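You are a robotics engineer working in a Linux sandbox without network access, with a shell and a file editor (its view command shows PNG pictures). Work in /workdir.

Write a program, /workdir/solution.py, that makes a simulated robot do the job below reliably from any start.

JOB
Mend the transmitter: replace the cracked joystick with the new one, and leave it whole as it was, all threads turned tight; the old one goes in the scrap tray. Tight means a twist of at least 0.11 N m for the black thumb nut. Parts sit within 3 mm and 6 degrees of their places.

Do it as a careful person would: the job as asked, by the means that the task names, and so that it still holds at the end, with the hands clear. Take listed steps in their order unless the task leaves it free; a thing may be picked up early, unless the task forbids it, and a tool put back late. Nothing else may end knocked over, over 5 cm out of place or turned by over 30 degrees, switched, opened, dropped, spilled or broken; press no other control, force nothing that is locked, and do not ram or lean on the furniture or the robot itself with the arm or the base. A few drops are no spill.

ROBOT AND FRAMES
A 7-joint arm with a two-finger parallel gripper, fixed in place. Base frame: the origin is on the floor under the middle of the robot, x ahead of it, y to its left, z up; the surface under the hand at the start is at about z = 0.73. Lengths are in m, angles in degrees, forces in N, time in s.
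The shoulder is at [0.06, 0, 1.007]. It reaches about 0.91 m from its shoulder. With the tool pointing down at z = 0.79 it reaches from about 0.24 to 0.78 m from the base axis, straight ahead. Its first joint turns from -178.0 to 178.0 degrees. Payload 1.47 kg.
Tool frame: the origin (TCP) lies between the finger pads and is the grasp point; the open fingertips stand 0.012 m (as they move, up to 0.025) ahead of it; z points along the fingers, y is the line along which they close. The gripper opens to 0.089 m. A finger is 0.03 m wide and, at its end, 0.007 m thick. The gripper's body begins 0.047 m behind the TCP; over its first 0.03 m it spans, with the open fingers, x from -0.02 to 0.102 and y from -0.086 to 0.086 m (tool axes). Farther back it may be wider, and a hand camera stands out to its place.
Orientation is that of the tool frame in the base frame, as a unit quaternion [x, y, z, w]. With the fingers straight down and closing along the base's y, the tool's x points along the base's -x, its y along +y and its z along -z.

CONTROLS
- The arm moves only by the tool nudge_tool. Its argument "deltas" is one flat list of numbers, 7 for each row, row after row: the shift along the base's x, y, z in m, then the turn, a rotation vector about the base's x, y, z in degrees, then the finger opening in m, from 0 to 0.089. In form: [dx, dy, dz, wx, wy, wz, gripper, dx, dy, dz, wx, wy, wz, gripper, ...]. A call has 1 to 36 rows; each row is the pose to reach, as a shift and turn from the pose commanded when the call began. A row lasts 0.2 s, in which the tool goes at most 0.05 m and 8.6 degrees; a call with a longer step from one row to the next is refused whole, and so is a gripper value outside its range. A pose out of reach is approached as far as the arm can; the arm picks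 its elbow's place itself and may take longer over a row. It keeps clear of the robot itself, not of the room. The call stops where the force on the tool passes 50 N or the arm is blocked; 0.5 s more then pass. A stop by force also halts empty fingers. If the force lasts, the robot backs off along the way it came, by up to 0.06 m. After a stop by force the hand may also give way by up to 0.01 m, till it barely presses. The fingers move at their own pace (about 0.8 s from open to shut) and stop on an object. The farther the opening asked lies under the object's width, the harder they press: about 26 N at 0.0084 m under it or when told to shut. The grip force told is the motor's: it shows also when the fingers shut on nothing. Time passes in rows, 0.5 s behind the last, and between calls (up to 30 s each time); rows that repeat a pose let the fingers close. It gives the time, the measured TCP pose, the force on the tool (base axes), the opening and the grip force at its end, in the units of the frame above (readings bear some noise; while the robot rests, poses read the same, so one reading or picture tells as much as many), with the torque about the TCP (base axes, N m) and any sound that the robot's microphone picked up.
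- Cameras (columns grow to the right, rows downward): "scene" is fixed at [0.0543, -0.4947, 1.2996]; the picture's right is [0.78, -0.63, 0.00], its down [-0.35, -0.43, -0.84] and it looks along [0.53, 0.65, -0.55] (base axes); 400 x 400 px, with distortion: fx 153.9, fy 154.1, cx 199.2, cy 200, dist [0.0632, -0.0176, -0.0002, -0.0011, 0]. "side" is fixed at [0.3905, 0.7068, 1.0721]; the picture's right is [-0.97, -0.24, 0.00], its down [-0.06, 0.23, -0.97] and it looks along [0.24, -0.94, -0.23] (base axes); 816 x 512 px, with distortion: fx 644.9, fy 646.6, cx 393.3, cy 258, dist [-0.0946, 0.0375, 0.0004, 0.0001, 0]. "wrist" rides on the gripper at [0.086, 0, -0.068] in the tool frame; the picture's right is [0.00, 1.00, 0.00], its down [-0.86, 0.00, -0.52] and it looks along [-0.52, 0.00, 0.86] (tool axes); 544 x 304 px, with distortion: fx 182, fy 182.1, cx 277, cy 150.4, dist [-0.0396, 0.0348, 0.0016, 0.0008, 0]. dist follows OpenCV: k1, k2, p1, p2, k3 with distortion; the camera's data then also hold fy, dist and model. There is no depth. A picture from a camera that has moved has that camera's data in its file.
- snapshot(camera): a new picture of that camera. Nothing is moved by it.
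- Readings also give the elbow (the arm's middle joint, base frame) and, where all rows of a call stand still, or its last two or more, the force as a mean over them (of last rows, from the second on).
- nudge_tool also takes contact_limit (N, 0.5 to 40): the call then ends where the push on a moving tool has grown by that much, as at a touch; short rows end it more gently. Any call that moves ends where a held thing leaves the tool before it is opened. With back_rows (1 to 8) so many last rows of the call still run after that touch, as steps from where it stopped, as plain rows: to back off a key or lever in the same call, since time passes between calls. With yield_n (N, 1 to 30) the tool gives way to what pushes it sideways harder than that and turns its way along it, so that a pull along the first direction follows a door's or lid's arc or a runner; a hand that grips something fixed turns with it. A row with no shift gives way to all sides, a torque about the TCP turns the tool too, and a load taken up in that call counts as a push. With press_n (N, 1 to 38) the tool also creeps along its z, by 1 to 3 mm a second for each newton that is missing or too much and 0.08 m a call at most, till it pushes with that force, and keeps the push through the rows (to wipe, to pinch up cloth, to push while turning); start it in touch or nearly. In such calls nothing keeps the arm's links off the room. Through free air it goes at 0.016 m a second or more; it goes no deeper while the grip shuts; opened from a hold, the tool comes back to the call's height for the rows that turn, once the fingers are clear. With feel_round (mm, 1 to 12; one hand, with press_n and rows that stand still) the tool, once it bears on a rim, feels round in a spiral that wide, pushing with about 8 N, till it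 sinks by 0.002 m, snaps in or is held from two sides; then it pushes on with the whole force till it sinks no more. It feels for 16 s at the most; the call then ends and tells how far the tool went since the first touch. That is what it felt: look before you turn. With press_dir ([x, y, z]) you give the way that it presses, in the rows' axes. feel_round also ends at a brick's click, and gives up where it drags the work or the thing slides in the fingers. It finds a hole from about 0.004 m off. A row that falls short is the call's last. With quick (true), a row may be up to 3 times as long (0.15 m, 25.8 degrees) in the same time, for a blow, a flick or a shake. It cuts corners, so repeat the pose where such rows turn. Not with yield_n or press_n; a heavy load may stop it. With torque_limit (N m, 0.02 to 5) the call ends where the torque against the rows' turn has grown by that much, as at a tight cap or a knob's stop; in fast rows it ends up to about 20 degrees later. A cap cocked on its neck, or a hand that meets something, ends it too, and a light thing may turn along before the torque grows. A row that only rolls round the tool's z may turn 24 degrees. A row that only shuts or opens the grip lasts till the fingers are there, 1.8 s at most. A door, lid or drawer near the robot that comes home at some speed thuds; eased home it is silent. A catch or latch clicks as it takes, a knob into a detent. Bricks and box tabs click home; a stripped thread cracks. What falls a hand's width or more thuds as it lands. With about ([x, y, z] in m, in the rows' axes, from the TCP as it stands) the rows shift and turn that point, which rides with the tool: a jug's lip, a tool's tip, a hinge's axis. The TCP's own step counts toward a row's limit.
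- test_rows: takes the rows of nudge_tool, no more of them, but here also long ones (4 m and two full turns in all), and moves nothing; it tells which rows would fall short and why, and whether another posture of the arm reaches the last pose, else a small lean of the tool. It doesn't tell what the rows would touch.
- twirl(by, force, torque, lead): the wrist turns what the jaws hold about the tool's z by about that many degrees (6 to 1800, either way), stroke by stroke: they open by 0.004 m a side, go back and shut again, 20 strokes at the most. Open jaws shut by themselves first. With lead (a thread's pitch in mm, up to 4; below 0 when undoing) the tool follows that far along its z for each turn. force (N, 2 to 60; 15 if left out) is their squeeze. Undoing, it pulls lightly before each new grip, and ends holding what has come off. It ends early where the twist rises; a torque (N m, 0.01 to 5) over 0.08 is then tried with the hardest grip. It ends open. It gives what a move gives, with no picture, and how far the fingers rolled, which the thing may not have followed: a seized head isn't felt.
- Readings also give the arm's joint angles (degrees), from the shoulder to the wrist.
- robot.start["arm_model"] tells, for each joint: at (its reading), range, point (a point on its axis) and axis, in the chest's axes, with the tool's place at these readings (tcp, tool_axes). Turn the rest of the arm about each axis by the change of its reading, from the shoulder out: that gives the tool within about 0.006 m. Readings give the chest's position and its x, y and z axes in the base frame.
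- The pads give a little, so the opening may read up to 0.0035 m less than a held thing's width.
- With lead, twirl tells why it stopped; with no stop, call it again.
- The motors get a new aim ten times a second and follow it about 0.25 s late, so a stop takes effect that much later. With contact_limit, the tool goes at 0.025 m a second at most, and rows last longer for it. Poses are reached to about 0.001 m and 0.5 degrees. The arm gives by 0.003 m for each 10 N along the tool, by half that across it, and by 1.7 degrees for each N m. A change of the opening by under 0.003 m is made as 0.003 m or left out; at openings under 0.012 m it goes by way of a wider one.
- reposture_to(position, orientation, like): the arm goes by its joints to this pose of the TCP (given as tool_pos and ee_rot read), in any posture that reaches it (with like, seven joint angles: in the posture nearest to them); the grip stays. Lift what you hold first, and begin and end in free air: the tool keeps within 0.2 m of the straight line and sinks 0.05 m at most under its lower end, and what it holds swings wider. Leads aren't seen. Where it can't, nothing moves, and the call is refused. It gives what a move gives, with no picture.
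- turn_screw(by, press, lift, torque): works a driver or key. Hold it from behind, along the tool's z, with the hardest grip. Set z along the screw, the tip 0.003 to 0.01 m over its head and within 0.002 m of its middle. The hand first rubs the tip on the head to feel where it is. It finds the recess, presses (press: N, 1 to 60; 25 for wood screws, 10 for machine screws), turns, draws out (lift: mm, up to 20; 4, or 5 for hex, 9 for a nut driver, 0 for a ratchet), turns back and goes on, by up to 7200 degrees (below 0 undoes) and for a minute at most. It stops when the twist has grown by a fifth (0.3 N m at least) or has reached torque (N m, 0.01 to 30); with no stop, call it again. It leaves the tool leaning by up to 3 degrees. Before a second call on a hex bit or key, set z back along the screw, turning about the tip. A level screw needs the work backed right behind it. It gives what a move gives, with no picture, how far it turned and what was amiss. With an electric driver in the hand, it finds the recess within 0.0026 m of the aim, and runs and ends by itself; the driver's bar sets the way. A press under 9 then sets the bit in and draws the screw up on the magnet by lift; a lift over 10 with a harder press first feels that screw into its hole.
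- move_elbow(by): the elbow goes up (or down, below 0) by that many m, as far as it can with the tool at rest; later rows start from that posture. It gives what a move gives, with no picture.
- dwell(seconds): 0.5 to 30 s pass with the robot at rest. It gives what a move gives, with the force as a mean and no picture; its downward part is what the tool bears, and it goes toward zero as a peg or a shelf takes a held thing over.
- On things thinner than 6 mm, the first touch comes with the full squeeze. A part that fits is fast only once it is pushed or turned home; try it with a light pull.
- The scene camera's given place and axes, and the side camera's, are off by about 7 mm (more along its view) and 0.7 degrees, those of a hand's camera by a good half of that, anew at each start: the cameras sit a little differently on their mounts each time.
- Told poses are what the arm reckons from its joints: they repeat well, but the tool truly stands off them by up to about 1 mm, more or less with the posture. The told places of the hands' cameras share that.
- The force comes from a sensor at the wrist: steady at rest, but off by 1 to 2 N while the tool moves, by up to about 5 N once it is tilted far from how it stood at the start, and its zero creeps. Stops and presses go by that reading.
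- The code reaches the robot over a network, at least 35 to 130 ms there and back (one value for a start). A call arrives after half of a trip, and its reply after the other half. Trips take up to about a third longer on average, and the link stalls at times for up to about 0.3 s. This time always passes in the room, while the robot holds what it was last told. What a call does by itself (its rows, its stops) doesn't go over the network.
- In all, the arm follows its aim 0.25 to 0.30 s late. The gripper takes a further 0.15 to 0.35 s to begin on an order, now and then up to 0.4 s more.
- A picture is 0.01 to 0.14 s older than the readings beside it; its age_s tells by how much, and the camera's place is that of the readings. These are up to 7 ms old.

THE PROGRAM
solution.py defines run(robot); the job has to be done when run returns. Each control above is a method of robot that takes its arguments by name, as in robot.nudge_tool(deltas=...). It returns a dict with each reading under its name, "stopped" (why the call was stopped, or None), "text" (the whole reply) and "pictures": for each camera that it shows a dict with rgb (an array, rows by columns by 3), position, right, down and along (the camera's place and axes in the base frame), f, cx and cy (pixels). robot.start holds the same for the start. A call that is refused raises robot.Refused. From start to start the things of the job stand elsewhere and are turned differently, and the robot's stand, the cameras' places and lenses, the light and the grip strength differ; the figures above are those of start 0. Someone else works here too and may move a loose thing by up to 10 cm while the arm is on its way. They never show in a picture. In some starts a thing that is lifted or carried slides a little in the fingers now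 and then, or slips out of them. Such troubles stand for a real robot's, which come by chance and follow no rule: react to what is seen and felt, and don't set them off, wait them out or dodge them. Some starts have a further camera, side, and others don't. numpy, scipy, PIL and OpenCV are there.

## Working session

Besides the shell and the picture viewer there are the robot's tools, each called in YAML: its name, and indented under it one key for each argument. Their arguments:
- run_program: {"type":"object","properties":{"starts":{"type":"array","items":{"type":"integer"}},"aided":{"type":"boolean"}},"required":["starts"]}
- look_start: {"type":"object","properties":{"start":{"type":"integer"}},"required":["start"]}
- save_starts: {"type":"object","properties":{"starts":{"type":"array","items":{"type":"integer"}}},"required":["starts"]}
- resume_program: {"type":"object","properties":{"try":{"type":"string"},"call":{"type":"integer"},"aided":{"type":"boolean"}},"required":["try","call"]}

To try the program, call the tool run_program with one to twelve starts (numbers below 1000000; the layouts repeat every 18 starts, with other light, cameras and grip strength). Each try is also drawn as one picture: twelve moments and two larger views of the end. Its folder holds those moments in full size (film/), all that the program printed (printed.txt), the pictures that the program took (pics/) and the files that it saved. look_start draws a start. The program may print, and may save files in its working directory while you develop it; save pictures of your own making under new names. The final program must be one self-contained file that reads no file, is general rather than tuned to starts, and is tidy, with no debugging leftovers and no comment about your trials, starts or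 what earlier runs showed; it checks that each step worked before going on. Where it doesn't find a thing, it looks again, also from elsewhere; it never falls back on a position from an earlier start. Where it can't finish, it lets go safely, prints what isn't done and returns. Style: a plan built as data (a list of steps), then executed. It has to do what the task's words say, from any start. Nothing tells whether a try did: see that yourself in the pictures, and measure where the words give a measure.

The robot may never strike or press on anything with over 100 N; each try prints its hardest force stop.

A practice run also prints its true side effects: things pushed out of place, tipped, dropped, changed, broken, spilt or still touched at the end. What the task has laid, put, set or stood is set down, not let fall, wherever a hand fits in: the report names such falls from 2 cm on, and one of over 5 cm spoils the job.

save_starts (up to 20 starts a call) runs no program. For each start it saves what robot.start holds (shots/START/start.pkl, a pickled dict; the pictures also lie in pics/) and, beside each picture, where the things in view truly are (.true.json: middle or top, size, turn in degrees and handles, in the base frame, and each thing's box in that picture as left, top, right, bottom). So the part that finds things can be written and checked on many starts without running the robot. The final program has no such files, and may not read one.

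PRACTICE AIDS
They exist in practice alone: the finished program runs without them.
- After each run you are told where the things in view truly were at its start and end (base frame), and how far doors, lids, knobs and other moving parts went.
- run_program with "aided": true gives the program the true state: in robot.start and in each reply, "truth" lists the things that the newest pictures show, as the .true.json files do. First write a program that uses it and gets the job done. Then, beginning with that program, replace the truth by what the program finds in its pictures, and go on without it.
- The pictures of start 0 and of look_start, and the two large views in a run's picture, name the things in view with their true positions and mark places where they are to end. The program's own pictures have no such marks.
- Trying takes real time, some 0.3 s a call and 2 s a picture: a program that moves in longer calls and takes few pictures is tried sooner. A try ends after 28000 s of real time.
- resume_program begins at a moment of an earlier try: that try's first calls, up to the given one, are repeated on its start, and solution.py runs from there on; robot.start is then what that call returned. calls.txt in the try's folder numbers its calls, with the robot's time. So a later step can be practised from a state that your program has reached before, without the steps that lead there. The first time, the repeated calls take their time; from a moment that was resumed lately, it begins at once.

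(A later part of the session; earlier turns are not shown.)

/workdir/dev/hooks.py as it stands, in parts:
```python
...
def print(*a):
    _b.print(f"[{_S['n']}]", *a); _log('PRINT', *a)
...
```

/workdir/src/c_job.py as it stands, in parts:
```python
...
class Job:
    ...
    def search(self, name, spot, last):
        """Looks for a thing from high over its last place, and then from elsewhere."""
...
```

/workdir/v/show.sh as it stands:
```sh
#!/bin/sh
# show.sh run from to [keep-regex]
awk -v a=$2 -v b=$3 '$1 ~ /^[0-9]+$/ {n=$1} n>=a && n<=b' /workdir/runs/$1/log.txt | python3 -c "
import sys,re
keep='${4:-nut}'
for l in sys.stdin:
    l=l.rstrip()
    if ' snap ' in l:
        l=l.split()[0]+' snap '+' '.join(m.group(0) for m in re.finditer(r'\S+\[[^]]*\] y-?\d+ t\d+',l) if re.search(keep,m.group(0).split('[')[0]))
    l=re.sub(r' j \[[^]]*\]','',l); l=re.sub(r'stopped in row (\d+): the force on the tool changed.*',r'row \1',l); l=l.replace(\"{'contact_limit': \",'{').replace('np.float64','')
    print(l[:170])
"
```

```bash
cd /workdir; sed -n 420,880p src/c_job.py
```

```text
    def best_grasp(self, part):
        """How to take a loose part: the turn of its frame, and the hold."""
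        options = []
        for turn, hold in itertools.product(range(0, 360, part.kind.symmetry), part.holds):
            tool = part.hand_round(part.pose @ flat(yaw=turn), hold)
            lean, roll = 180 - tilt_of(tool), abs(wrapped(yaw_of(tool) - azimuth(tool[:3, 3])))
            if lean < 55 and stretch(at_height(tool, self.table + self.TRAVEL)) < WRIST_REACH + 0.012:
                tried = sum(shift < 0.01 and angle < 20 for shift, angle in (mismatch(tool, f) for f in self.failed))
                options.append((hold.cost + 0.05 * lean + 2.5 * (roll / 180) ** 2 + 4 * tried, turn, hold, tool))
        if not options:
            raise Trouble(f"the {part.name} is out of reach")
        blocks, hand, least = self.blocks(part), hand_points(part.kind.width + 0.014), math.inf
        for cost, turn, hold, tool in sorted(options, key=lambda option: option[0]):
            for back, wanted in ((0, 0.002), (0.006, 0.006), (0.025, 0.006)):
                if cost < least:
                    cost += 1500 * max(wanted - self.map.clearance(carried(tool @ flat(z=-back), hand), blocks), 0)
            if cost < least:
                least, best = cost, (turn, hold)
        return best

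    def approach(self, part):
        """Brings the open fingers round a loose part; tells whether it stayed where it was seen."""
        def hand(back):
            return part.hand_round(part.pose, part.hold) @ flat(z=-back)

        def stayed(tolerance):
            before = part.pose
            part.lost = not self.spot(part, self.look())
            shift, angle = mismatch(before, part.pose)
            return not part.lost and shift < tolerance and angle < 12

        self.travel(hand(0.008 + part.kind.boxes[-1][2]))
        if part.upright and not stayed(0.008):
            return False
        self.descend(hand(0.008 + part.kind.boxes[-1][2]))
        if not stayed(0.008):
            return False
        self.descend(hand(0))
        return stayed(0.004)

    def take_loose(self, part):
        for _ in range(6):
            if part.lost:
                self.inspect(part)
            turn, part.hold = self.best_grasp(part)
            part.pose = part.pose @ flat(yaw=turn)
            self.failed.append(part.hand_round(part.pose, part.hold))
            self.rise()
            self.arm.opening = part.kind.width + 0.014
            if self.approach(part):
                self.close_on(part)
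                self.failed.clear()
                return
        raise Trouble(f"the {part.name} could not be taken")

    def close_on(self, part):
        self.taken, part.in_hand = part, inverse(part.hold.tool)
        self.arm.grip(part.kind.width)

    def let_go(self):
        part = self.held
        part.pose = self.arm.pose @ part.in_hand
        self.arm.jaws(part.kind.opening)
        self.taken = None

    def lift(self, by, force):
        """Draws the part that was just gripped up and free; lets it be if it sticks."""
        part, start = self.held, self.arm.aim
        seated, part.seated = part.seated, False
        if not self.arm.feel_to(raised(start, by), 0.002, force):
            return True
        self.arm.feel_to(start, 0.001)
        self.let_go()
        part.seated, part.lost = seated, not seated
        return False

    def hover_over_seat(self, part, turn=0.0):
        """Brings the open hand down round a part that sits on the transmitter."""
        self.rise()
        self.arm.opening = part.kind.opening
        self.travel(part.hand_on(self.seat_pose(part, turn)))
        if not self.track(self.look()):
            raise Trouble("the transmitter is not seen where it was")
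        part.pose, part.hold = self.seat_pose(part, turn), part.holds[0]
        goal = raised(part.hand_on(part.pose), 0.0015 * (part.kind is NUT_KIND))
        self.arm.move(at_height(goal, self.table + 0.118))
        self.descend(goal)

    def turn_for(self, nut, way):
        """The hand's turn at a stud that leaves the wrist room for strokes this way round."""
        return wrapped(azimuth(self.seat_pose(nut)[:3, 3]) - 25 * way - yaw_of(self.case))

    def recentre(self, nut, turn):
        """Puts the open jaws back on the stud's axis."""
        goal = raised(nut.hand_on(self.seat_pose(nut, turn)), 0.0015)
        self.arm.move(at_height(goal, np.clip(self.arm.pose[2, 3], goal[2, 3], goal[2, 3] + 0.004)))

    def unscrew(self, nut):
        turn = self.turn_for(nut, 1)
        self.hover_over_seat(nut, turn)
        for force in (30, 30, 30, 60, 60):
            self.arm.twirl(by=-900, force=force, lead=-THREAD_PITCH)
            if self.arm.grips(nut.kind.width):
                self.close_on(nut)
                if self.lift(0.012, 6.0):
                    return
            self.recentre(nut, turn)
        raise Trouble(f"the {nut.name} does not come off")

    def take(self, part):
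        """Takes a part off the transmitter, or from wherever it lies."""
        if self.held is part:
            return
        if part.seated and part.kind is NUT_KIND:
            return self.unscrew(part)
        if part.seated:
            self.hover_over_seat(part)
            self.close_on(part)
        else:
            self.take_loose(part)
        if not self.lift(part.kind.hover, 12.0):
            raise Trouble(f"the {part.name} sticks")

    def take_plainly(self, part):
        """Takes a part in the plain hold; one that lies awkwardly is stood up on the table first."""
        for _ in range(5):
            self.take(part)
            if part.hold is part.holds[0] and self.check_grip(self.look()):
                return
            self.park()
        raise Trouble(f"the {part.name} could not be stood up")

    # ------------------------------------------------------------ setting down

    def free_place(self, part):
        """An upright pose on the bare table where a part can be put from its hold, and taken again.

        A hand that has to lean does so across the arm, which keeps the wrist off its limits.
        """
        kind, lean = part.kind, part.hold.lean
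        blocks, hand = self.blocks(part) + self.occupied, hand_points(kind.width + 0.014)
        spine = lattice((0, -1, 0), (0, 1, 0), 0.5) * np.ptp(kind.boxes[0][0])

        def is_roomy(points):
            room = np.min([self.map.room[self.map.cells(points)]] + [block.distance(points) for block in blocks], 0)
            return room > kind.room

        points = self.map.points[np.abs(self.map.radius - 0.475) < (0.085 if lean else 0.155)][::3]
        points[:, 2] = self.table
        points = points[is_roomy(points)]
        wish = carried(self.case, (*part.parking, 0))
        for point in points[np.argsort(np.linalg.norm(points - wish, axis=1))]:
            for yaw in (azimuth(point) + 90, azimuth(point) - 90) if lean else (yaw_of(self.case),):
                pose = flat(*point, yaw)
                tool = raised(resting(kind, part.hold.tool, pose, lean) @ part.hold.tool, 0.008)
                if is_roomy(carried(pose, spine)).all() and self.map.clearance(carried(tool, hand), blocks) > 0.008:
                    return pose
        raise Trouble(f"there is no room for the {part.name}")

    def is_bare(self, view, block):
        rgb, seen = view.colours(grid_of(block.pose, np.add(block.half, 0.015), 0.003))
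        return seen.sum() < 20 or table_colour(rgb[seen], np.median(rgb[seen], 0)).mean() > 0.95

    def set_down(self, pose, lean):
        """Sets the held part down at a pose under the hand, with the tool at a lean, and looks how it stands."""
        part = self.held
        goal = part.hand_at(pose, lean)
        self.descend(raised(goal, 0.012))
        if self.lower(goal) > 0.008:
            self.occupied.append(blocks_of(part.kind, pose)[0])
            raise Trouble(f"the {part.name} came to rest on something")
        self.let_go()
        part.pose, part.lost = pose, part.lost or tilt_of(part.pose) > 30
        self.travel(part.hand_on(pose) @ frame(turn=(0, min(lean, 30), 0)))
        self.locate(part)

    def park(self):
        """Puts the held part on the table, as near to upright as the hand can lean."""
        part = self.held
        for _ in range(4):
            pose = self.free_place(part)
            self.travel(part.hand_at(pose, part.hold.lean))
            view = self.look()
            part.lost = part.hold is part.holds[0] and not self.check_grip(view)
            place = blocks_of(part.kind, pose)[0]
            if self.is_bare(self.past_held(view), place):
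                break
            self.occupied.append(place)
        self.set_down(pose, part.hold.lean)

    def place_in_tray(self):
        """A pose on the tray's floor, square with its walls, and the lean that it takes to reach it."""
        outward = azimuth(self.tray[:3, 3])
        pose = flat(*self.tray[:2, 3], self.table + 0.003, outward + wrapped(yaw_of(self.tray) - outward, 90))
        pose = pose @ flat(-np.clip(np.linalg.norm(pose[:2, 3] - SHOULDER[:2]) - 0.66, 0, 0.02))
        lean = lean_to_reach((*pose[:2, 3], self.table + self.TRAVEL), yaw_of(pose))
        if lean is None:
            raise Trouble("the tray is out of reach")
        return pose, lean

    # ------------------------------------------------------------ fitting

    def seating_goal(self, part, turn, first):
        """Looks, and gives the tool pose that puts the held part in its seat."""
        view = self.look()
        seen = self.check_grip(view)
        self.track(view)
        seat = self.seat_pose(part, turn)
        goal = seat @ inverse(part.in_hand)
        shift, angle = mismatch(goal, part.hand_on(seat))
        if not seen or shift > 0.007 or angle > 6 or part.kind is NUT_KIND and mismatch(first, part.in_hand)[0] > 0.0009:
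            raise Trouble(f"the {part.name} slid in the fingers")
        return goal

    def insert(self, part, turn=0.0, rest=0.0):
        """Lowers the held part into its seat, where it should come to rest that much over it."""
        first, hover = part.in_hand, part.kind.hover
        self.travel(self.seat_pose(part, turn) @ inverse(first))
        self.descend(raised(self.seating_goal(part, turn, first), hover))
        for _ in range(4):
            goal = raised(self.seating_goal(part, turn, first), rest)
            self.arm.move(raised(goal, hover - rest - 0.002))
            if self.lower(goal) > 0.0028:
                self.arm.feel_round()
            off = self.arm.pose[:3, 3] - goal[:3, 3]
            if abs(off[2]) < 0.0028 and np.linalg.norm(off[:2]) < 0.004:
                return
            self.arm.move(at_height(self.arm.aim, goal[2, 3] + hover - rest), 0.005)
        raise Trouble(f"the {part.name} does not go into its seat")

    def height_of_nut(self, nut):
        """How far a nut on its stud stands over its seat, as seen from the hand."""
        view = self.look()
        self.track(view)
        found = best_of(fit([view], NUT_RIM, raised(self.seat_pose(nut), z), (0.0002, 0.0002, 0.003, 0.01, 0.01, 0.01))
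                        for z in (0.0, 0.003, 0.006))
        if found.score < 0.5:
            raise Trouble(f"the {nut.name} is not seen on its stud")
        return found.pose[2, 3] - self.seat_pose(nut)[2, 3]

    # ------------------------------------------------------------ the steps

    def find_transmitter(self):
        self.arm.jaws(Arm.WIDE_OPEN)
        first, top = azimuth(self.arm.pose[:3, 3]), self.table + CASE_HEIGHT
        self.arm.unfold_to(self.overlook(first))
        for turn in (0, 35, -35, 70, -70):
            self.arm.move(self.overlook(first + turn))
            view, look = self.look(), PLATE_KIND.look
            found = best_of(
                fit([view], CASE_AND_PLATE, at_height(patch, top) @ flat(yaw=end), (0.005, 0.005, 0.004, 0.3, 0.3, 3))
                for patch in blobs(view, is_orange, top + PLATE_THICKNESS, look.length, look.breadth)
                for end in (0, 180))
            if found.score > 0.75:
                self.case = at_height(levelled(found.pose), top)
                return
        raise Trouble("the transmitter is nowhere to be seen")

    def survey(self):
        self.overviews = self.views_from(self.overlook(azimuth(self.case[:3, 3]) + turn) for turn in (-24, 0, 24))
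        self.map = TableMap(self.overviews, self.table)

    def feel_table(self):
        goal = self.free_place(self.parts["left nut"]) @ pointing_down((0, 0, 0), 0)
        self.arm.opening = 0.02
        self.travel(goal)
        self.arm.move(raised(goal, 0.09))
        for step in (0.002, 0.0005):
            if not self.arm.feel_to(goal, step, 3.0):
                raise Trouble("the table was not felt")
            level = self.arm.pose[2, 3] - fingertip(self.arm.gap)
            self.arm.move(raised(self.arm.aim, 0.003))
        if abs(level - TABLE_GUESS) > 0.015:
            self.occupied.append(Block(levelled(goal), (0.02, 0.02), 0.02))
            raise Trouble("what was felt is not the table")
        self.table = level
        self.case = at_height(self.case, level + CASE_HEIGHT)

    def calibrate(self):
        stands = ((-0.04, 0.08, 0), (-0.02, -0.02, 90), (0, 0, 135), (-0.04, -0.08, 0), (-0.02, 0.02, -90), (0, 0, -135))
        self.close_views = views = self.views_from(
            self.case @ pointing_down((x, y, self.TRAVEL - CASE_HEIGHT), yaw) for x, y, yaw in stands)
        found = fit(views, CASE_AND_PLATE, self.case, (0.01, 0.01, 1e-5, 0.05, 0.05, 3),
                    (14, 12, 9, 6, 4, 3, 2, 2), (0.005,) * 3 + (0.3,) * 3)
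        if found.score < 0.8:
            raise Trouble("the pictures of the transmitter do not agree")
        self.case, self.mount = levelled(found.pose), found.mount
        for view in views + self.overviews:
            view.mount = self.mount
        self.pick_cracked(views)

    def pick_cracked(self, views):
        """The cracked joystick is the one whose ring lacks the colour of a sound one."""
        def soundness(side):
            ring = carried(self.case, circle((0, side * POCKET_Y, 0.0128), 0.016, TEAL).points)[None]
            return np.mean([is_teal(view.colours(ring)[0]).mean() for view in views])

        side = min((LEFT, RIGHT), key=soundness)
        self.sound_seat = flat(0, -side * POCKET_Y, -POCKET_DEPTH)
        for name in ("old joystick", "new joystick"):
            self.parts[name].seat = flat(0, side * POCKET_Y, -POCKET_DEPTH, 90 * side)

    def find_spares(self):
        new = self.parts["new joystick"]
        if not any(self.spot(new, view) for view in reversed(self.overviews)):
            self.search(new.name, lambda view: self.spot(new, view), None)
        if not any(self.spot_tray(view) for view in self.overviews):
            self.search("tray", self.spot_tray, None)
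        self.map = TableMap(self.overviews, self.table, self.blocks())

    def put_aside(self, name):
        part = self.parts[name]
        if part.lost:
            self.inspect(part)
        if (part.seated or not part.upright or part.pose[2, 3] > self.table + 0.002
                or self.case_block().beside(part.middle) < 0.04):
            self.take(part)
            self.park()

    def scrap(self, name):
        part = self.parts[name]
        self.take_plainly(part)
        for _ in range(4):
            pose, lean = self.place_in_tray()
            self.travel(part.hand_at(pose, lean))
            view, before = self.look(), self.tray
            part.lost = not self.check_grip(view)
            if not self.spot_tray(self.past_held(view)):
                self.search("tray", self.spot_tray, self.tray)
            elif mismatch(before, self.tray)[0] < 0.01:
                break
        else:
            raise Trouble("the tray is not where it was seen")
        self.set_down(*self.place_in_tray())
        if not self.is_scrapped(part):
            raise Trouble(f"the {name} is not in the tray")

    def is_scrapped(self, part):
        return part.middle[2] < self.table + 0.035 and Block(self.tray, (0.035, 0.045), 0).beside(part.middle) == 0

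    def fit_part(self, name):
        part = self.parts[name]
        self.travel(part.hand_on(self.seat_pose(part)))
        self.track(self.look())
        self.take_plainly(part)
        self.insert(part)
        self.let_go()
        self.rise()
        view = self.look()
        self.track(view)
        found = fit([view], part.kind.look.outline, self.seat_pose(part), (0.002, 0.002, 0.002, 2, 2, 3))
        shift, angle = mismatch(found.pose, self.seat_pose(part))
        part.seated = found.score > self.SEEN and shift < 0.002 and angle < 3
        if not part.seated:
            part.lost = True
            raise Trouble(f"the {name} does not sit in its place")

    def screw_on(self, name):
        nut = self.parts[name]
        turn = self.turn_for(nut, -1)
        if nut.seated:
            self.hover_over_seat(nut, turn)
        else:
            self.take_plainly(nut)
            self.insert(nut, turn, rest=0.005)
            nut.seated, self.taken = True, None
        for _ in range(5):
            reply = self.arm.twirl(by=900, force=15, lead=THREAD_PITCH, torque=0.15)
            self.recentre(nut, turn)
            if "twist" in (reply["stopped"] or ""):
                break
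        self.rise()
        if self.height_of_nut(nut) > 0.002:
            raise Trouble(f"the {name} has not run down")

    def tighten(self, name):
        """Turns the nut on in small steps, till it bears a twist well over tight or the fingers give no more."""
        nut = self.parts[name]
        self.hover_over_seat(nut, self.turn_for(nut, -1))
        zero, twists, borne = self.arm.twist, [], 0.0
        self.arm.jaws(0.0)
        while borne < 1.6 * self.TIGHT and len(twists) < 38:
            twists.append(self.arm.roll(4) - zero)
            borne = max(borne, sum(twists[-3:]) / 3)
        self.arm.jaws(nut.kind.opening)
        self.rise()
        print(f"the {name} bears a twist of {borne:.2f} N m")
        if borne < 1.05 * self.TIGHT:
            raise Trouble(f"the {name} is not tight")

    def withdraw(self):
        self.rise()
        self.arm.opening = Arm.WIDE_OPEN
        self.arm.move(self.overlook(azimuth(self.case[:3, 3])))

    def untangle(self):
        if self.arm.tangled:
            self.arm.feel_to(drawn_in(at_height(self.arm.aim, self.table + 0.22), WRIST_REACH))
            self.arm.unfold_to(self.overlook(azimuth(self.arm.pose[:3, 3])))

    def recover(self):
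        """Leaves the hand empty and high, with whatever it held set down on the table."""
        if self.held:
            self.untangle()
            self.park()
        elif self.taken:
            part, self.taken = self.taken, None
            part.pose, part.lost = self.arm.pose @ part.in_hand, not part.seated
        self.arm.jaws(min(max(self.arm.opening, self.arm.gap + 0.008), Arm.WIDE_OPEN))
        self.rise()
        self.untangle()


PLAN = [
    ("find the transmitter", Job.find_transmitter),
    ("map the table", Job.survey),
    ("feel the table's height", Job.feel_table),
    ("calibrate the camera and tell the cracked joystick", Job.calibrate),
    ("find the new joystick and the tray", Job.find_spares),
    ("take the left nut off", Job.put_aside, "left nut"),
    ("take the right nut off", Job.put_aside, "right nut"),
    ("take the face plate off", Job.put_aside, "plate"),
    ("put the cracked joystick in the tray", Job.scrap, "old joystick"),
    ("fit the new joystick", Job.fit_part, "new joystick"),
    ("put the face plate back", Job.fit_part, "plate"),
    ("screw the left nut on", Job.screw_on, "left nut"),
    ("screw the right nut on", Job.screw_on, "right nut"),
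    ("tighten the left nut", Job.tighten, "left nut"),
    ("tighten the right nut", Job.tighten, "right nut"),
    ("take the hand away", Job.withdraw),
]
ATTEMPTS = 7


def attempt(robot, action, *arguments):
    """Runs an action, and tells whether it went through."""
    try:
        action(*arguments)
    except (Trouble, robot.Refused) as trouble:
        print("trouble:", trouble)
        return False
    return True


def run(robot):
    job = Job(robot)
    for index, (title, action, *arguments) in enumerate(PLAN):
        for _ in range(ATTEMPTS):
            if attempt(robot, action, job, *arguments):
                break
            any(attempt(robot, job.recover) for _ in range(3))
        else:
            print("not done:", "; ".join(step[0] for step in PLAN[index:]))
            return
    print("done: the transmitter is mended")
```

```bash
cd /workdir; cat dev/hooks.py dev/x4.py dev/x2.py v/f.sh; ls runs | tail -20
```

```text
# ======== dev hooks ========
import json as _json, pickle as _pickle, traceback as _tb, builtins as _b, time as _time
_LOG = open('log.txt', 'w')
_S = {'n': 0, 'pic': 0, 'truth': None, 'job': None}
def _log(*a):
    _LOG.write(' '.join(str(x) for x in a) + '\n'); _LOG.flush()
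def print(*a):
    _b.print(f"[{_S['n']}]", *a); _log('PRINT', *a)
def _six(p): return '(%.1f %.1f %.1f | %.1f %.1f %.1f)' % (*(p[:3, 3] * 1e3), *turn_of(p))
def _p(p, hand=False): return None if p is None else '(%.1f %.1f %.1f y%.1f t%.1f)' % (*(p[:3, 3] * 1e3), yaw_of(p), min(tilt_of(p), 180 - tilt_of(p)) if hand else tilt_of(p))
class _Spy:
    def __init__(s, r): s._r = r; s.start = r.start; s.Refused = r.Refused
    def __getattr__(s, name):
        f = getattr(s._r, name)
        def call(**kw):
            _S['n'] += 1
            rep = f(**kw)
            if name == 'snapshot':
                _S['pic'] += 1
                t = rep.get('truth') or []
                if isinstance(t, dict): t = t.get('things', [])
                _S['truth'] = t
                j = _S['job']
                _pickle.dump({'pic': rep['pictures']['wrist'], 'gap': j.arm.gap, 'mount': j.mount, 'truth': t, 'case': j.case, 'table': j.table}, open('p%03d.pkl' % _S['n'], 'wb'))
                _log(_S['n'], 'snap', ' '.join('%s%s y%d t%d' % (x['name'].replace('joystick', 'joy').replace('black thumb ', '').replace('orange face ', '').replace('grey transmitter', 'tx').replace(' ', '_'), [round(c * 1e3) for c in x['centre'][:2]] + [round(x['foot_top_z'][0] * 1e3)], x['yaw'], x.get('tilt', 0)) for x in t if 'centre' in x and 'foot_top_z' in x and x['name'] != 'joystick'))
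            elif 'tool_pos' in rep:
                P = frame(rep['tool_pos'], Rotation.from_quat(rep['ee_rot']).as_rotvec(degrees=True))
                _log(_S['n'], name[:5], {k: v for k, v in kw.items() if k not in ('deltas', 'position', 'orientation', 'like')} or '', 't%.0f' % rep['time_s'], _p(P, True), 'g', rep['finger_gap'], 'F', rep['contact_force'], 'Tz', rep['ft_torque'][2], 'j', [round(x) for x in rep['joint angles']], rep.get('fingers rolled', ''), ('STOP ' + rep['stopped'][:90]) if rep['stopped'] else '', ' '.join(l for l in rep['text'].split('\n') if 'sound' in l or 'heard' in l))
            return rep
        return call
def _wrap(name, after):
    f = getattr(Job, name)
    def g(self, *a, **k):
        r = f(self, *a, **k); _log('   ', name, after(self, r, *a)); return r
    setattr(Job, name, g)
_fit0 = fit
def fit(*a, **k):
    r = _fit0(*a, **k); _S['scores'] = _S.get('scores', []) + [round(float(r.score), 2)]; return r
def _sc():
    s = sorted(_S.get('scores', []), reverse=True); _S['scores'] = []; return s[:4], len(s)
_wrap('track', lambda j, r, *a: (bool(r), _p(j.case), _sc()))
_wrap('spot', lambda j, r, part, v: (part.name, r, _p(part.pose), _sc()))
_wrap('spot_tray', lambda j, r, v: (bool(r), _p(j.tray), _sc()))
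_wrap('check_grip', lambda j, r, v: (j.held.name, bool(r), _six(j.held.holds[0].tool @ j.held.in_hand), _p(j.held.pose), _sc()))
_wrap('lower', lambda j, r, g: '%.1f' % (r * 1e3))
_wrap('height_of_nut', lambda j, r, n: ('%.1f' % (r * 1e3), _sc()))
_wrap('best_grasp', lambda j, r, part: (part.name, r[0], 'lean', r[1].lean, 'ends %.0f' % tilt_of(resting(part.kind, r[1].tool, np.eye(4), r[1].lean)), 'cost %.1f' % r[1].cost, _p(part.hand_round(part.pose @ flat(yaw=r[0]), r[1]), True), 'clr %.1f' % (1e3 * j.map.clearance(carried(part.hand_round(part.pose @ flat(yaw=r[0]), r[1]), hand_points(part.kind.width + .014)), j.blocks(part)))))
_wrap('confirm', lambda j, r, part, pose: (part.name, r, 'from', _p(pose)))
_dk0 = darkening
def darkening(*a):
    r = _dk0(*a); _log('    darkening max %.1f' % r.max()); return r
_wrap('carrying_height', lambda j, r, *a: '%.0f' % ((r - j.table) * 1e3))
_rec0 = recognise
def recognise(*a):
    t0 = _time.process_time(); r = _rec0(*a); _sc(); _log('    recognise %.2f' % r.score, r.samples, _p(r.pose), '%.0fs' % (_time.process_time() - t0)); return r
_wrap('free_place', lambda j, r, *a: _p(r))
_init0 = Job.__init__
def _init(self, robot):
    _init0(self, robot); _S['job'] = self
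Job.__init__ = _init
def _step(title, f):
    def g(job, *a):
        _log('== STEP', title, 'call', _S['n'])
        _pickle.dump({k: v for k, v in job.__dict__.items() if k not in ('arm', 'overviews', 'close_views', 'map', 'parts', 'taken', 'occupied')} | {'parts': {n: {k: v for k, v in p.__dict__.items() if k not in ('kind', 'holds', 'hold')} for n, p in job.parts.items()}}, open('state%03d.pkl' % _S['n'], 'wb'))
        f(job, *a)
        if f is Job.calibrate or f is Job.feel_table: _log('    table %.4f' % job.table, 'mount', _six(job.mount), _p(job.case), _sc())
    return g
PLAN = [(t, _step(t, f), *a) for t, f, *a in PLAN]
_run0 = run
def run(robot):
    t0 = _time.process_time()
    try: _run0(_Spy(robot))
    except Exception:
        _log(_tb.format_exc()); _b.print(_tb.format_exc()[-900:])
    _log('cpu', _time.process_time() - t0)

# ======== experiment: let nuts fall near edges, many times ========
_rng = np.random.default_rng(int(_time.time() * 1e3) % 2 ** 31)
def _fall(job, name):
    part = job.parts[name]
    job.take_plainly(part)
    if _S.get('fell'):
        _S['fell'] = False; _b.print('  back in hand after', _S['n'] - _S['n0'], 'calls'); return
    k = _rng.integers(4)
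    x, y = [(_rng.uniform(-.112, -.088), _rng.uniform(-.08, .08)), (_rng.uniform(-.11, -.085), _rng.uniform(-.08, .08)), (_rng.uniform(-.04, -.02), _rng.uniform(.06, .08)), (_rng.uniform(-.012, .002), .075 + _rng.uniform(-.004, .004))][k]
    job.travel(job.case @ flat(x, y, 0, _rng.uniform(-90, 90)) @ inverse(part.in_hand))
    job.arm.jaws(0.03); job.arm.jaws(0.0); _S['fell'] = True; _S['n0'] = _S['n']
    print('DEV DROP at %.0f %.0f' % (x * 1e3, y * 1e3))
    raise Trouble('dropped')
PLAN = PLAN[:5] + [('fall', _step('fall', _fall), 'left nut')] * 5 + [PLAN[5]]
ATTEMPTS = 5

# ======== experiment: let held parts fall, to try the recovery ========
_rng = np.random.default_rng(int(_time.time() * 1e3) % 2 ** 31)
_S['drops'] = 0
_S['dropped'] = []
_follow0 = Arm._follow
def _near_edge(job, tool):
    part = job.held
    p = carried(tool @ part.in_hand, (0, 0, 0))
    if p[2] < job.table + 0.04: return False
    local = carried(inverse(job.case_block().pose), p)
    e = np.max(np.abs(local[:2]) - (0.068, 0.093))
    w = 0.01 if part.kind is NUT_KIND else 0.02
    l2 = carried(inverse(job.tray), p); e2 = np.max(np.abs(l2[:2]) - (0.055, 0.065))
    return abs(e) < w or abs(e2) < w or (e < 0 and _rng.random() < 0.15)
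def _follow(self, poses, **options):
    job = _S['job']
    if job.held and len(poses) > 2 and _S['drops'] < 3 and job.held.name not in _S['dropped'] and not options:
        ks = [k for k in range(1, len(poses) + 1) if _near_edge(job, poses[k - 1])]
        if ks and _rng.random() < 0.25:
            k = int(_rng.choice(ks))
            r = _follow0(self, poses[:k], **options)
            if r['stopped']: return r
            w, name, self.held_width = self.held_width, job.held.name, None
            _S['drops'] += 1; _S['dropped'].append(name)
            print('DEV DROP', name, _p(self.pose, True))
            self.opening = w + 0.012; _follow0(self, [self.aim] * 3)
            self.opening, self.held_width = 0.0, w
            _follow0(self, [self.aim] * 2)
            return _follow0(self, poses[k:] or poses[-1:], **options)
    return _follow0(self, poses, **options)
Arm._follow = _follow
#!/bin/sh
/workdir/v/show.sh $1 $2 $3 ${4:-nut} | grep 'confirm\|best_grasp\|PRINT\|darkening\|snap\|STOP\|spot\|lower\|free_place\|recog\|check_grip' | awk '/snap/{k=$0; sub(/^[0-9]+ /,"",k); if(k==last) next; last=k} {print}' | sed "s/'left nut', //; s/nut\[[0-9, -]*783\] y-*[0-9]* t0//; s/np\.//" | cut -c1-130
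022_start3
022_start8
023_start1
024_start10
024_start12
024_start4
024_start5
024_start6
024_start7
024_start8
024_start9
025_start13
025_start2
025_start7
025_start9
026_start11
026_start14
026_start2
026_start7
026_start9
```

```bash
cd /workdir; cat v/show.sh; awk '$1>=395 && $1<=440' runs/026_start2/log.txt | grep -v snap | sed 's/ F \[[^]]*\] Tz [-0-9.e]*//' | cut -c1-170 | head -60
```

```text
#!/bin/sh
# show.sh run from to [keep-regex]
awk -v a=$2 -v b=$3 '$1 ~ /^[0-9]+$/ {n=$1} n>=a && n<=b' /workdir/runs/$1/log.txt | python3 -c "
import sys,re
keep='${4:-nut}'
for l in sys.stdin:
    l=l.rstrip()
    if ' snap ' in l:
        l=l.split()[0]+' snap '+' '.join(m.group(0) for m in re.finditer(r'\S+\[[^]]*\] y-?\d+ t\d+',l) if re.search(keep,m.group(0).split('[')[0]))
    l=re.sub(r' j \[[^]]*\]','',l); l=re.sub(r'stopped in row (\d+): the force on the tool changed.*',r'row \1',l); l=l.replace(\"{'contact_limit': \",'{').replace('np.float64','')
    print(l[:170])
"
395 nudge  t849 (541.3 -259.4 864.9 y-172.3 t0.0) g 0.0887 j [24, 38, -63, 105, 39, 62, 119]   
396 nudge {'contact_limit': 4.0} t853 (541.5 -260.1 790.1 y-172.3 t0.1) g 0.0887 j [19, 44, -55, 107, 45, 54, 115]   
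397 nudge  t854 (541.6 -259.9 790.3 y-172.3 t0.0) g 0.0887 j [19, 44, -55, 107, 45, 54, 115]   
399 nudge  t857 (541.7 -259.3 790.7 y-100.3 t0.2) g 0.0887 j [11, 37, -44, 108, 34, 48, 50]   
401 nudge  t860 (541.0 -259.5 790.2 y-28.4 t0.2) g 0.0887 j [0, 32, -31, 109, 23, 45, -15]   
403 nudge  t862 (542.0 -260.4 790.3 y43.6 t0.1) g 0.0887 j [-13, 29, -16, 109, 12, 43, -80]   
405 nudge  t865 (541.4 -260.1 790.0 y115.7 t0.1) g 0.0887 j [-25, 28, -4, 110, 2, 42, -146]   
407 nudge  t876 (541.5 -259.6 865.5 y115.6 t0.1) g 0.0887 j [-25, 21, -4, 107, 2, 52, -145]   
408 nudge  t877 (533.1 -252.8 865.2 y133.6 t1.9) g 0.0313 j [-28, 20, -1, 108, 1, 54, -163]   
409 nudge {'contact_limit': 4.0} t882 (533.8 -253.2 780.5 y133.5 t1.9) g 0.0313 j [-28, 29, 0, 111, 1, 42, -163]   
411 nudge {'contact_limit': 4.0} t884 (533.2 -252.9 760.3 y133.5 t1.8) g 0.0313 j [-28, 31, 0, 111, 1, 40, -163]   
413 nudge  t886 (533.1 -252.9 760.3 y133.5 t1.8) g 0.0168 j [-28, 31, 0, 111, 1, 40, -163]   
414 nudge {'contact_limit': 12.0} t888 (532.9 -252.5 777.0 y133.5 t1.9) g 0.0168 j [-28, 29, 0, 111, 1, 42, -162]   
415 nudge  t890 (533.5 -252.8 832.2 y133.5 t1.9) g 0.0168 j [-29, 23, 0, 109, 1, 49, -162]   
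416 nudge  t894 (541.9 -252.6 831.5 y10.5 t35.0) g 0.0168 j [-31, 16, 0, 127, 70, 24, -104]   
417 nudge  t899 (550.4 -252.4 830.9 y-108.9 t67.6) g 0.0168 j [3, 91, -43, 25, 159, -87, -71]   
419 nudge  t900 (550.5 -252.7 831.7 y-108.6 t67.8) g 0.0168 j [2, 92, -43, 23, 159, -88, -71]   
420 nudge  t900 (550.5 -252.7 831.8 y-108.6 t67.8) g 0.0168 j [2, 92, -43, 23, 159, -88, -71]   
421 nudge {'contact_limit': 4.0} t907 (550.7 -253.2 950.4 y-109.4 t67.5) g 0.0168 j [6, 72, -36, 40, 148, -87, -75]   
423 nudge  t908 (550.8 -253.1 950.5 y-109.4 t67.5) g 0.0168 j [6, 72, -36, 40, 148, -87, -75]   
424 nudge  t910 (550.1 -252.3 914.6 y-111.7 t68.5) g 0.0168 j [1, 82, -31, 26, 145, -93, -74]   
425 nudge  t911 (550.1 -252.3 914.6 y-111.7 t68.5) g 0.0168 j [1, 82, -31, 26, 145, -93, -74]   
426 nudge  t912 (550.2 -250.8 906.8 y-111.9 t68.4) g 0.0168 j [1, 82, -27, 28, 142, -93, -71]   
427 nudge {'contact_limit': 4.0} t914 (549.5 -251.1 950.5 y-112.0 t68.5) g 0.0168 j [0, 77, -24, 27, 137, -95, -75]   
429 nudge  t915 (549.6 -251.0 950.4 y-112.0 t68.5) g 0.0168 j [0, 77, -24, 27, 137, -95, -75]   
430 nudge  t916 (548.3 -251.0 940.3 y-112.6 t68.5) g 0.0168 j [-1, 79, -23, 26, 137, -96, -74]   
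431 nudge {'contact_limit': 4.0} t917 (548.3 -251.3 949.8 y-112.2 t68.5) g 0.0168 j [0, 77, -23, 27, 136, -96, -74]   
433 nudge  t918 (548.3 -251.4 949.6 y-112.6 t68.5) g 0.0168 j [0, 78, -23, 27, 136, -96, -74]   
434 nudge  t919 (547.0 -250.8 939.5 y-112.3 t68.5) g 0.0168 j [1, 76, -24, 31, 137, -94, -72]   
435 nudge {'contact_limit': 4.0} t921 (547.2 -250.8 951.2 y-113.2 t68.7) g 0.0168 j [1, 76, -25, 31, 138, -94, -73]   
437 nudge  t922 (547.2 -250.6 950.8 y-113.1 t68.8) g 0.0168 j [1, 76, -25, 31, 138, -94, -73]   
438 nudge  t923 (546.7 -250.5 929.3 y-113.5 t68.8) g 0.0168 j [0, 80, -26, 26, 139, -95, -73]   
439 nudge {'contact_limit': 4.0} t925 (545.8 -250.3 950.5 y-113.5 t68.8) g 0.0168 j [1, 77, -27, 29, 140, -95, -74]   
```

```bash
cd /workdir; grep -n "fell short\|farther\|no way" runs/026_start*/log.txt | cut -c1-200 | awk -F: '{k=$1; c[k]++; if (c[k]<=4) print}'
```

```text
runs/026_start11/log.txt:653:PRINT trouble: the arm fell short
runs/026_start11/log.txt:655:PRINT trouble: it found no way there; nothing moved
runs/026_start11/log.txt:660:PRINT trouble: the arm fell short
runs/026_start11/log.txt:662:PRINT trouble: it found no way there; nothing moved
runs/026_start2/log.txt:528:PRINT trouble: row 1 steps farther than a row can; nothing moved
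runs/026_start2/log.txt:533:PRINT trouble: the arm fell short
runs/026_start2/log.txt:535:PRINT trouble: it found no way there; nothing moved
runs/026_start2/log.txt:540:PRINT trouble: the arm fell short
runs/026_start7/log.txt:782:PRINT trouble: the arm fell short
runs/026_start7/log.txt:968:PRINT trouble: the arm fell short
runs/026_start7/log.txt:971:PRINT trouble: the arm fell short
runs/026_start7/log.txt:974:PRINT trouble: the arm fell short
runs/026_start9/log.txt:485:PRINT trouble: the arm fell short
runs/026_start9/log.txt:489:PRINT trouble: the arm fell short
runs/026_start9/log.txt:492:PRINT trouble: the arm fell short
runs/026_start9/log.txt:503:PRINT trouble: the arm fell short
```

```bash
cd /workdir; p() { awk -v a=$2 -v b=$3 '$1 ~ /^[0-9]+$/ {n=$1} n>=a && n<=b' runs/$1/log.txt | grep -v "snap\|carrying" | sed 's/ F \[[^]]*\] Tz [-0-9.e]*//; s/{.contact_limit.: /{/; s/stopped in row \([0-9]*\): the force on the tool changed.*/row \1/' | cut -c1-150; }; echo S11; p 026_start11 508 518; echo S9; p 026_start9 362 374; echo S7; p 026_start7 610 634
```

```text
S11
508 nudge {4.0} t1137 (461.3 -349.9 759.9 y124.5 t0.7) g 0.0311 j [-47, 30, 6, 113, -4, 38, -163]   
    spot ('left nut', np.True_, '(471.4 -364.6 738.5 y124.6 t89.1)', ([0.55], 1))
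510 nudge  t1139 (461.4 -350.0 760.1 y124.5 t0.7) g 0.0168 j [-47, 30, 6, 113, -4, 38, -163]   
511 nudge {12.0} t1141 (461.0 -350.0 776.7 y124.5 t0.7) g 0.0168 j [-47, 28, 6, 113, -4, 40, -163]   
    free_place (435.0 -380.0 730.2 y-135.4 t0.0)
512 nudge  t1143 (461.1 -349.9 831.4 y124.5 t0.7) g 0.0168 j [-47, 22, 7, 112, -3, 47, -163]   
513 nudge  t1147 (453.2 -359.6 831.3 y0.9 t33.8) g 0.0168 j [-52, 15, 6, 128, 64, 26, -104]   
514 nudge  t1152 (446.2 -369.4 831.3 y-122.5 t67.0) g 0.0168 j [2, 80, -48, 58, 162, -70, -67]   
515 nudge  t1153 (443.8 -370.5 831.2 y-130.3 t68.7) g 0.0168 j [-14, 93, -47, 23, 163, -91, -70]   
517 nudge {4.0} t1155 (443.7 -369.2 824.0 y-131.6 t68.9) g 0.0168 j [-14, 93, -46, 24, 162, -91, -68]   
PRINT trouble: the arm fell short
518 nudge {4.0} t1162 (443.4 -368.3 949.9 y-131.4 t69.0) g 0.0168 j [-10, 71, -32, 44, 144, -90, -70]   
PRINT trouble: it found no way there; nothing moved
    free_place (435.0 -380.0 730.2 y-135.4 t0.0)
S9
362 nudge  t795 (374.5 -302.6 757.5 y-43.6 t0.3) g 0.0169 j [-164, -32, 122, 133, 46, 39, -33]   
363 nudge {12.0} t797 (374.0 -302.3 774.3 y-43.5 t0.3) g 0.0169 j [-161, -30, 118, 133, 44, 40, -32]   
    check_grip ('left nut', True, '(-1.4 -0.1 0.0 | 0.0 0.0 0.0)', '(373.1 -301.4 746.9 y-43.6 t0.2)', ([1.0], 1))
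== STEP fall call 364
    check_grip ('left nut', True, '(-1.3 -0.1 0.0 | 0.0 0.0 0.0)', '(373.1 -301.5 746.9 y-43.6 t0.2)', ([0.93], 1))
366 nudge  t799 (374.0 -302.0 830.9 y-43.6 t0.3) g 0.0169 j [-149, -24, 104, 133, 34, 46, -25]   
367 nudge  t802 (512.0 -423.4 832.0 y-31.3 t0.2) g 0.0166 j [-175, -80, 90, 83, 80, 91, -47]   
368 nudge  t804 (512.0 -423.4 832.0 y-31.3 t0.2) g 0.0299 j [-175, -80, 90, 83, 80, 91, -47]   
369 nudge  t806 (511.8 -423.4 831.1 y-31.3 t0.2) g 0.0 j [-175, -80, 90, 83, 80, 91, -47]   
PRINT DEV DROP at -6 72
PRINT trouble: dropped
370 nudge  t808 (511.8 -423.4 831.1 y-31.3 t0.2) g 0.0079 j [-175, -80, 90, 83, 80, 91, -47]   
371 nudge  t809 (512.2 -422.2 849.0 y-31.3 t0.2) g 0.0079 j [-175, -79, 89, 82, 79, 92, -47]   
PRINT trouble: the arm fell short
372 nudge  t810 (512.2 -422.2 849.0 y-31.3 t0.2) g 0.0158 j [-175, -79, 89, 82, 79, 92, -47]   
373 nudge  t811 (513.8 -421.3 864.8 y-30.9 t0.6) g 0.0158 j [-175, -77, 88, 82, 78, 93, -47]   
374 nudge {4.0} t812 (513.8 -421.2 864.7 y-30.9 t0.6) g 0.0158 j [-175, -77, 88, 82, 78, 93, -47]   
PRINT trouble: the arm fell short
S7
    spot ('left nut', np.True_, '(589.3 167.6 778.6 y-175.0 t89.8)', ([0.77], 1))
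611 nudge {4.0} t1294 (571.7 166.8 799.9 y-176.0 t0.1) g 0.0312 j [-38, 51, 66, 108, -54, 60, -132]   
    spot ('left nut', np.True_, '(589.3 167.6 778.6 y-175.0 t89.8)', ([0.36], 1))
613 nudge  t1296 (571.9 166.7 800.0 y-176.1 t0.4) g 0.0163 j [-37, 51, 66, 108, -54, 61, -132]   
614 nudge {12.0} t1299 (571.4 166.2 816.6 y-176.1 t0.4) g 0.0163 j [-38, 49, 68, 108, -53, 62, -132]   
    free_place (470.0 135.0 730.3 y-71.8 t0.0)
615 nudge  t1300 (571.2 166.3 831.0 y-176.1 t0.5) g 0.0163 j [-39, 48, 69, 107, -51, 64, -133]   
616 nudge  t1304 (520.3 156.9 831.9 y59.2 t34.3) g 0.0163 j [-64, 32, 72, 144, -12, 5, -47]   
617 nudge  t1309 (467.7 148.6 830.9 y-65.7 t68.2) g 0.0163 j [39, 59, 15, 93, 113, -91, -22]   
618 nudge  t1310 (465.6 148.1 831.0 y-71.7 t70.0) g 0.0163 j [41, 63, 11, 84, 118, -94, -25]   
620 nudge {4.0} t1314 (466.1 147.8 769.1 y-71.7 t70.0) g 0.0163 j [48, 73, 0, 76, 125, -87, -26]   
621 nudge {3.0} t1317 (468.2 150.3 766.7 y-74.6 t69.5) g 0.0163 j [48, 73, 0, 75, 125, -87, -26]  STOP stopped in row 11: the arm was blocked (forearm
622 nudge {3.0} t1319 (469.5 151.6 765.5 y-75.3 t69.3) g 0.0163 j [48, 74, 0, 74, 125, -87, -26]  STOP stopped in row 9: the arm was blocked (forearm 
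623 nudge {3.0} t1321 (470.2 152.6 765.2 y-75.4 t69.1) g 0.0163 j [48, 74, 1, 74, 125, -87, -26]  STOP stopped in row 7: the arm was blocked (forearm 
    lower 8.8
PRINT trouble: the left nut came to rest on something
    free_place (460.0 190.0 730.3 y-64.6 t0.0)
624 nudge  t1322 (469.8 152.4 823.6 y-75.4 t69.1) g 0.0163 j [47, 64, 1, 81, 125, -89, -28]   
625 nudge  t1324 (454.4 202.2 823.9 y-64.6 t70.5) g 0.0163 j [55, 66, -1, 78, 126, -89, -31]   
627 nudge {4.0} t1328 (454.0 202.4 767.9 y-64.8 t69.6) g 0.0163 j [55, 75, 0, 72, 125, -88, -29]   
628 nudge {3.0} t1329 (455.3 203.7 768.0 y-66.0 t69.6) g 0.0163 j [55, 75, 0, 71, 125, -88, -29]  STOP stopped in row 5: the arm was blocked (forearm 
629 nudge {3.0} t1332 (457.0 205.9 766.3 y-68.1 t69.3) g 0.0163 j [54, 75, 0, 70, 125, -88, -28]  STOP stopped in row 9: the arm was blocked (forearm 
630 nudge {3.0} t1333 (457.3 206.4 766.3 y-68.4 t69.3) g 0.0163 j [54, 75, 0, 70, 125, -88, -28]  STOP stopped in row 5: the arm was blocked (forearm 
    lower 9.9
PRINT trouble: the left nut came to rest on something
    free_place (400.0 200.0 730.3 y120.5 t0.0)
631 nudge  t1335 (457.4 207.1 823.9 y-68.6 t69.2) g 0.0163 j [54, 66, 0, 77, 125, -90, -30]   
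632 nudge  t1338 (432.6 197.7 823.6 y26.4 t69.7) g 0.0163 j [68, 55, -37, 162, 3, -95, 34]   
PRINT trouble: the arm fell short
633 nudge {4.0} t1345 (432.4 197.2 950.4 y26.3 t69.9) g 0.0163 j [90, 3, -63, 174, -3, -65, 3]   
634 repos  t1348 (555.1 261.7 1050.1 y28.0 t20.0) g 0.0163 j [54, 1, -26, 109, 0, 50, 0]   
    free_place (400.0 200.0 730.3 y120.5 t0.0)
```

```bash
cd /workdir; sed -n 1,125p src/a_vision.py
```

```text
"""Mend a transmitter: swap its cracked joystick for the new one.

All things are found with the wrist camera, by fitting their outlines to the edges in its
pictures. Poses are 4 x 4 matrices in the base frame; lengths are in m, angles in degrees.
"""
import copy
import itertools
import math
from collections import namedtuple

import cv2
import numpy as np
from scipy.spatial.transform import Rotation

# ---------------------------------------------------------------- dimensions

TABLE_GUESS = 0.73          # refined by touch
SHOULDER = np.array([0.06, 0.0, 1.007])
WRIST_TO_TCP = 0.247
WRIST_REACH = 0.705         # from the shoulder, with the elbow still bent a little
CAMERA_AT = (0.0865, 0.0, -0.0678)
CAMERA_PITCH = 31.16

# The transmitter's frame lies on its top face, midway between the studs; x runs to the antenna
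# and y to the left stud. The frame of a loose part lies in the middle of its underside, and the
# jaws take the part along its y.
CASE_HEIGHT = 0.040
STUD_Y, STUD_HEIGHT = 0.075, 0.024
POCKET_Y, POCKET_DEPTH = 0.038, 0.016
PLATE_THICKNESS = 0.013
NUT_HEIGHT = 0.013
THREAD_PITCH = 0.8          # mm
LEFT, RIGHT = 1, -1


class Trouble(Exception):
    """A step went wrong."""


# ---------------------------------------------------------------- poses

def frame(position=(0, 0, 0), turn=(0, 0, 0)):
    """The pose with this position and rotation vector."""
    pose = np.eye(4)
    pose[:3, :3] = Rotation.from_rotvec(turn, degrees=True).as_matrix()
    pose[:3, 3] = position
    return pose


def flat(x=0.0, y=0.0, z=0.0, yaw=0.0):
    return frame((x, y, z), (0, 0, yaw))


def pointing_down(position, yaw, lean=0.0):
    """A tool pose with the camera's side toward yaw, and the fingers swung that way by lean."""
    return frame(position, (0, 0, yaw)) @ frame(turn=(180, 0, 0)) @ frame(turn=(0, lean, 0))


def raised(pose, by):
    return flat(z=by) @ pose


def at_height(pose, z):
    return raised(pose, z - pose[2, 3])


def inverse(pose):
    return np.linalg.inv(pose)


def carried(pose, points):
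    return np.asarray(points) @ pose[:3, :3].T + pose[:3, 3]


def turn_of(pose):
    return Rotation.from_matrix(pose[:3, :3]).as_rotvec(degrees=True)


def yaw_of(pose):
    return math.degrees(math.atan2(pose[1, 0], pose[0, 0]))


def tilt_of(pose):
    """The angle between a pose's z and straight up."""
    return math.degrees(math.acos(np.clip(pose[2, 2], -1, 1)))


def levelled(pose):
    return flat(*pose[:3, 3], yaw_of(pose))


def mismatch(a, b):
    """The distance and the angle between two poses."""
    step = inverse(a) @ b
    return np.linalg.norm(step[:3, 3]), np.linalg.norm(turn_of(step))


def wrapped(angle, period=360.0):
    return (angle + period / 2) % period - period / 2


def heading(angle):
    return np.array([math.cos(math.radians(angle)), math.sin(math.radians(angle)), 0.0])


def azimuth(point):
    return math.degrees(math.atan2(point[1] - SHOULDER[1], point[0] - SHOULDER[0]))


def fingertip(gap):
    """How far the fingertips stand ahead of the TCP; they swing on links as the jaws open."""
    return math.sqrt(0.055 ** 2 - (gap / 2 - 0.0089) ** 2) - 0.030


# ---------------------------------------------------------------- outlines

# Colour weights that fall across an edge, from its inside to its outside.
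LIGHT = np.array([1.0, 1.0, 1.0]) / 3
ORANGE = np.array([1.0, 0.0, -1.0])
TEAL = np.array([-1.0, 1.0, 0.0])
RED = np.array([1.0, -1.0, 0.0])
TAN = np.array([0.0, -0.3, -0.8])
BLACK = np.array([-0.6, -0.3, -0.1])
# The two faces that meet at a level edge, each by the outward and upward parts of its normal.
# An edge shows where just one of them is turned to the camera.
```

```bash
cd /workdir; for r in 021_start0 021_start15 024_start4 024_start5 024_start6 026_start14 026_start9; do python3 - <<E
import re
rows=[(int(l.split()[0]),eval(re.search(r' j (\[[^]]*\])',l).group(1))) for l in open('runs/$r/log.txt') if ' j [' in l]
print('$r', ' '.join('%d:%d/%d/%d'%(n,j[0],j[2],j[4]) for n,j in rows[::max(1,len(rows)//14)]))
E
done; v/f.sh 026_start7 262 292 | cut -c1-140 | tail -32
```

```text
021_start0 1:-16/-14/0 22:-20/21/-11 42:19/-14/9 60:0/-9/6 76:3/-14/0 96:6/-3/2 118:34/-24/22 141:16/-18/-4 165:16/-10/6 183:-8/-2/0 203:16/-28/20 220:5/1/-1 235:15/-9/6 251:-4/-5/3 266:5/-16/11
021_start15 1:-102/62/37 24:-17/7/-3 44:30/-27/17 63:-30/25/-16 80:4/-14/-1 101:6/-3/2 126:18/-4/2 151:4/-5/2 176:31/-27/19 197:-9/0/0 217:0/7/-5 233:10/-4/3 250:-7/-2/1 266:2/-12/8 282:12/-24/13
024_start4 1:-94/60/38 18:3/17/-8 38:11/6/-4 52:24/-3/2 67:-28/34/-23 82:14/-6/3 99:12/1/0 117:38/-7/6 138:26/-10/-2 159:26/-5/3 176:11/6/-4 194:-2/4/-2 209:-3/5/-3 225:-2/4/-2 238:4/-3/2
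024_start5 1:-55/-1/0 20:-36/31/-15 40:-29/35/-23 56:1/-17/10 71:1/-16/4 88:2/-9/5 107:15/-23/9 130:-9/-1/0 148:-22/-18/16 170:-10/9/-6 192:-2/-5/3 213:26/-28/20 233:-13/-1/0 250:-4/6/-3 264:-12/-1/0
024_start6 1:-94/-2/0 33:-49/8/-7 57:-66/14/-12 82:-27/-34/16 112:-78/20/-5 144:-79/27/3 174:-37/19/-18 205:-66/18/-9 240:-56/7/-4 269:-70/29/-12 303:-23/6/-61 331:-18/-34/29 361:-55/-4/1 386:-38/-7/6 408:-45/-16/14
026_start14 1:-36/-3/0 34:-26/32/-22 63:2/-19/9 99:23/-36/12 136:27/-45/-3 167:34/-40/0 204:7/-17/-2 239:26/-36/12 272:-1/0/0 309:-8/4/-2 345:9/-8/3 379:-50/53/-33 413:-81/40/41 450:-114/94/63 482:-108/90/83
026_start9 1:-30/-4/0 34:-55/16/-14 62:-36/-8/6 99:-58/3/-1 134:-15/-28/17 170:-42/-8/5 203:-110/88/-14 240:-137/70/-25 274:-85/35/-22 309:-100/26/-1 347:-102/66/-39 376:-175/93/70 408:-56/-1/1 443:-79/6/0 483:-72/16/-10
262 snap nut[628, 213, 730] y65 t180 
    darkening max 4.7
    recognise 0.61 289 (627.6 212.6 742.6 y130.3 t177.3) 9s
    confirm (True, 'from', '(628.4 211.1 732.7 y0.0 t0.0)')
    best_grasp (150, 'lean', 70, 'ends 110', 'cost 11.5', '(631.6 222.7 757.6 y66.6 t2.7)', 'clr 1.5')
    spot (True_, '(627.6 212.6 742.6 y-113.4 t177.3)', ([0.55], 1))
    spot (False, '(627.6 212.6 742.6 y-113.4 t177.3)', ([0.24], 1))
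PRINT trouble: the left nut could not be taken
```

```bash
cd /workdir; v/f.sh 026_start7 120 292 | cut -c1-140 | grep -v "darken\|recog" | tail -60
```

```text
120 snap nut[628, 213, 730] y65 t180 
    confirm (True, 'from', '(626.5 209.4 733.0 y0.0 t0.0)')
    best_grasp (120, 'lean', 70, 'ends 110', 'cost 11.5', '(625.9 224.0 757.6 y97.7 t1.2)', 'clr 2.1')
    spot (True_, '(627.7 212.8 743.0 y-82.3 t178.8)', ([0.53], 1))
    spot (False, '(627.7 212.8 743.0 y-82.3 t178.8)', ([0.22], 1))
    confirm (True, 'from', '(628.0 212.6 732.8 y0.0 t0.0)')
    best_grasp (240, 'lean', 70, 'ends 110', 'cost 11.5', '(633.0 223.1 757.7 y63.1 t0.3)', 'clr 2.7')
    spot (True_, '(627.8 212.9 743.2 y-116.9 t179.7)', ([0.4], 1))
    spot (False, '(627.8 212.9 743.2 y-116.9 t179.7)', ([0.13], 1))
    confirm (True, 'from', '(627.7 207.4 732.2 y0.0 t0.0)')
    best_grasp (180, 'lean', 70, 'ends 110', 'cost 11.5', '(624.0 223.2 758.1 y109.2 t1.4)', 'clr 2.9')
    spot (True_, '(627.7 212.7 743.4 y-70.8 t178.6)', ([0.44], 1))
    spot (False, '(627.7 212.7 743.4 y-70.8 t178.6)', ([0.16], 1))
    confirm (True, 'from', '(629.0 211.3 732.1 y0.0 t0.0)')
    best_grasp (210, 'lean', 70, 'ends 110', 'cost 11.5', '(628.8 223.2 757.7 y86.6 t2.8)', 'clr 1.7')
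    spot (True_, '(627.8 212.3 742.8 y-93.4 t177.2)', ([0.55], 1))
    spot (False, '(627.8 212.3 742.8 y-93.4 t177.2)', ([0.18], 1))
    confirm (True, 'from', '(628.4 211.1 732.7 y0.0 t0.0)')
    best_grasp (150, 'lean', 70, 'ends 110', 'cost 11.5', '(631.6 222.7 757.6 y66.6 t2.7)', 'clr 1.5')
    spot (True_, '(627.6 212.6 742.6 y-113.4 t177.3)', ([0.55], 1))
    spot (False, '(627.6 212.6 742.6 y-113.4 t177.3)', ([0.24], 1))
PRINT trouble: the left nut could not be taken
```

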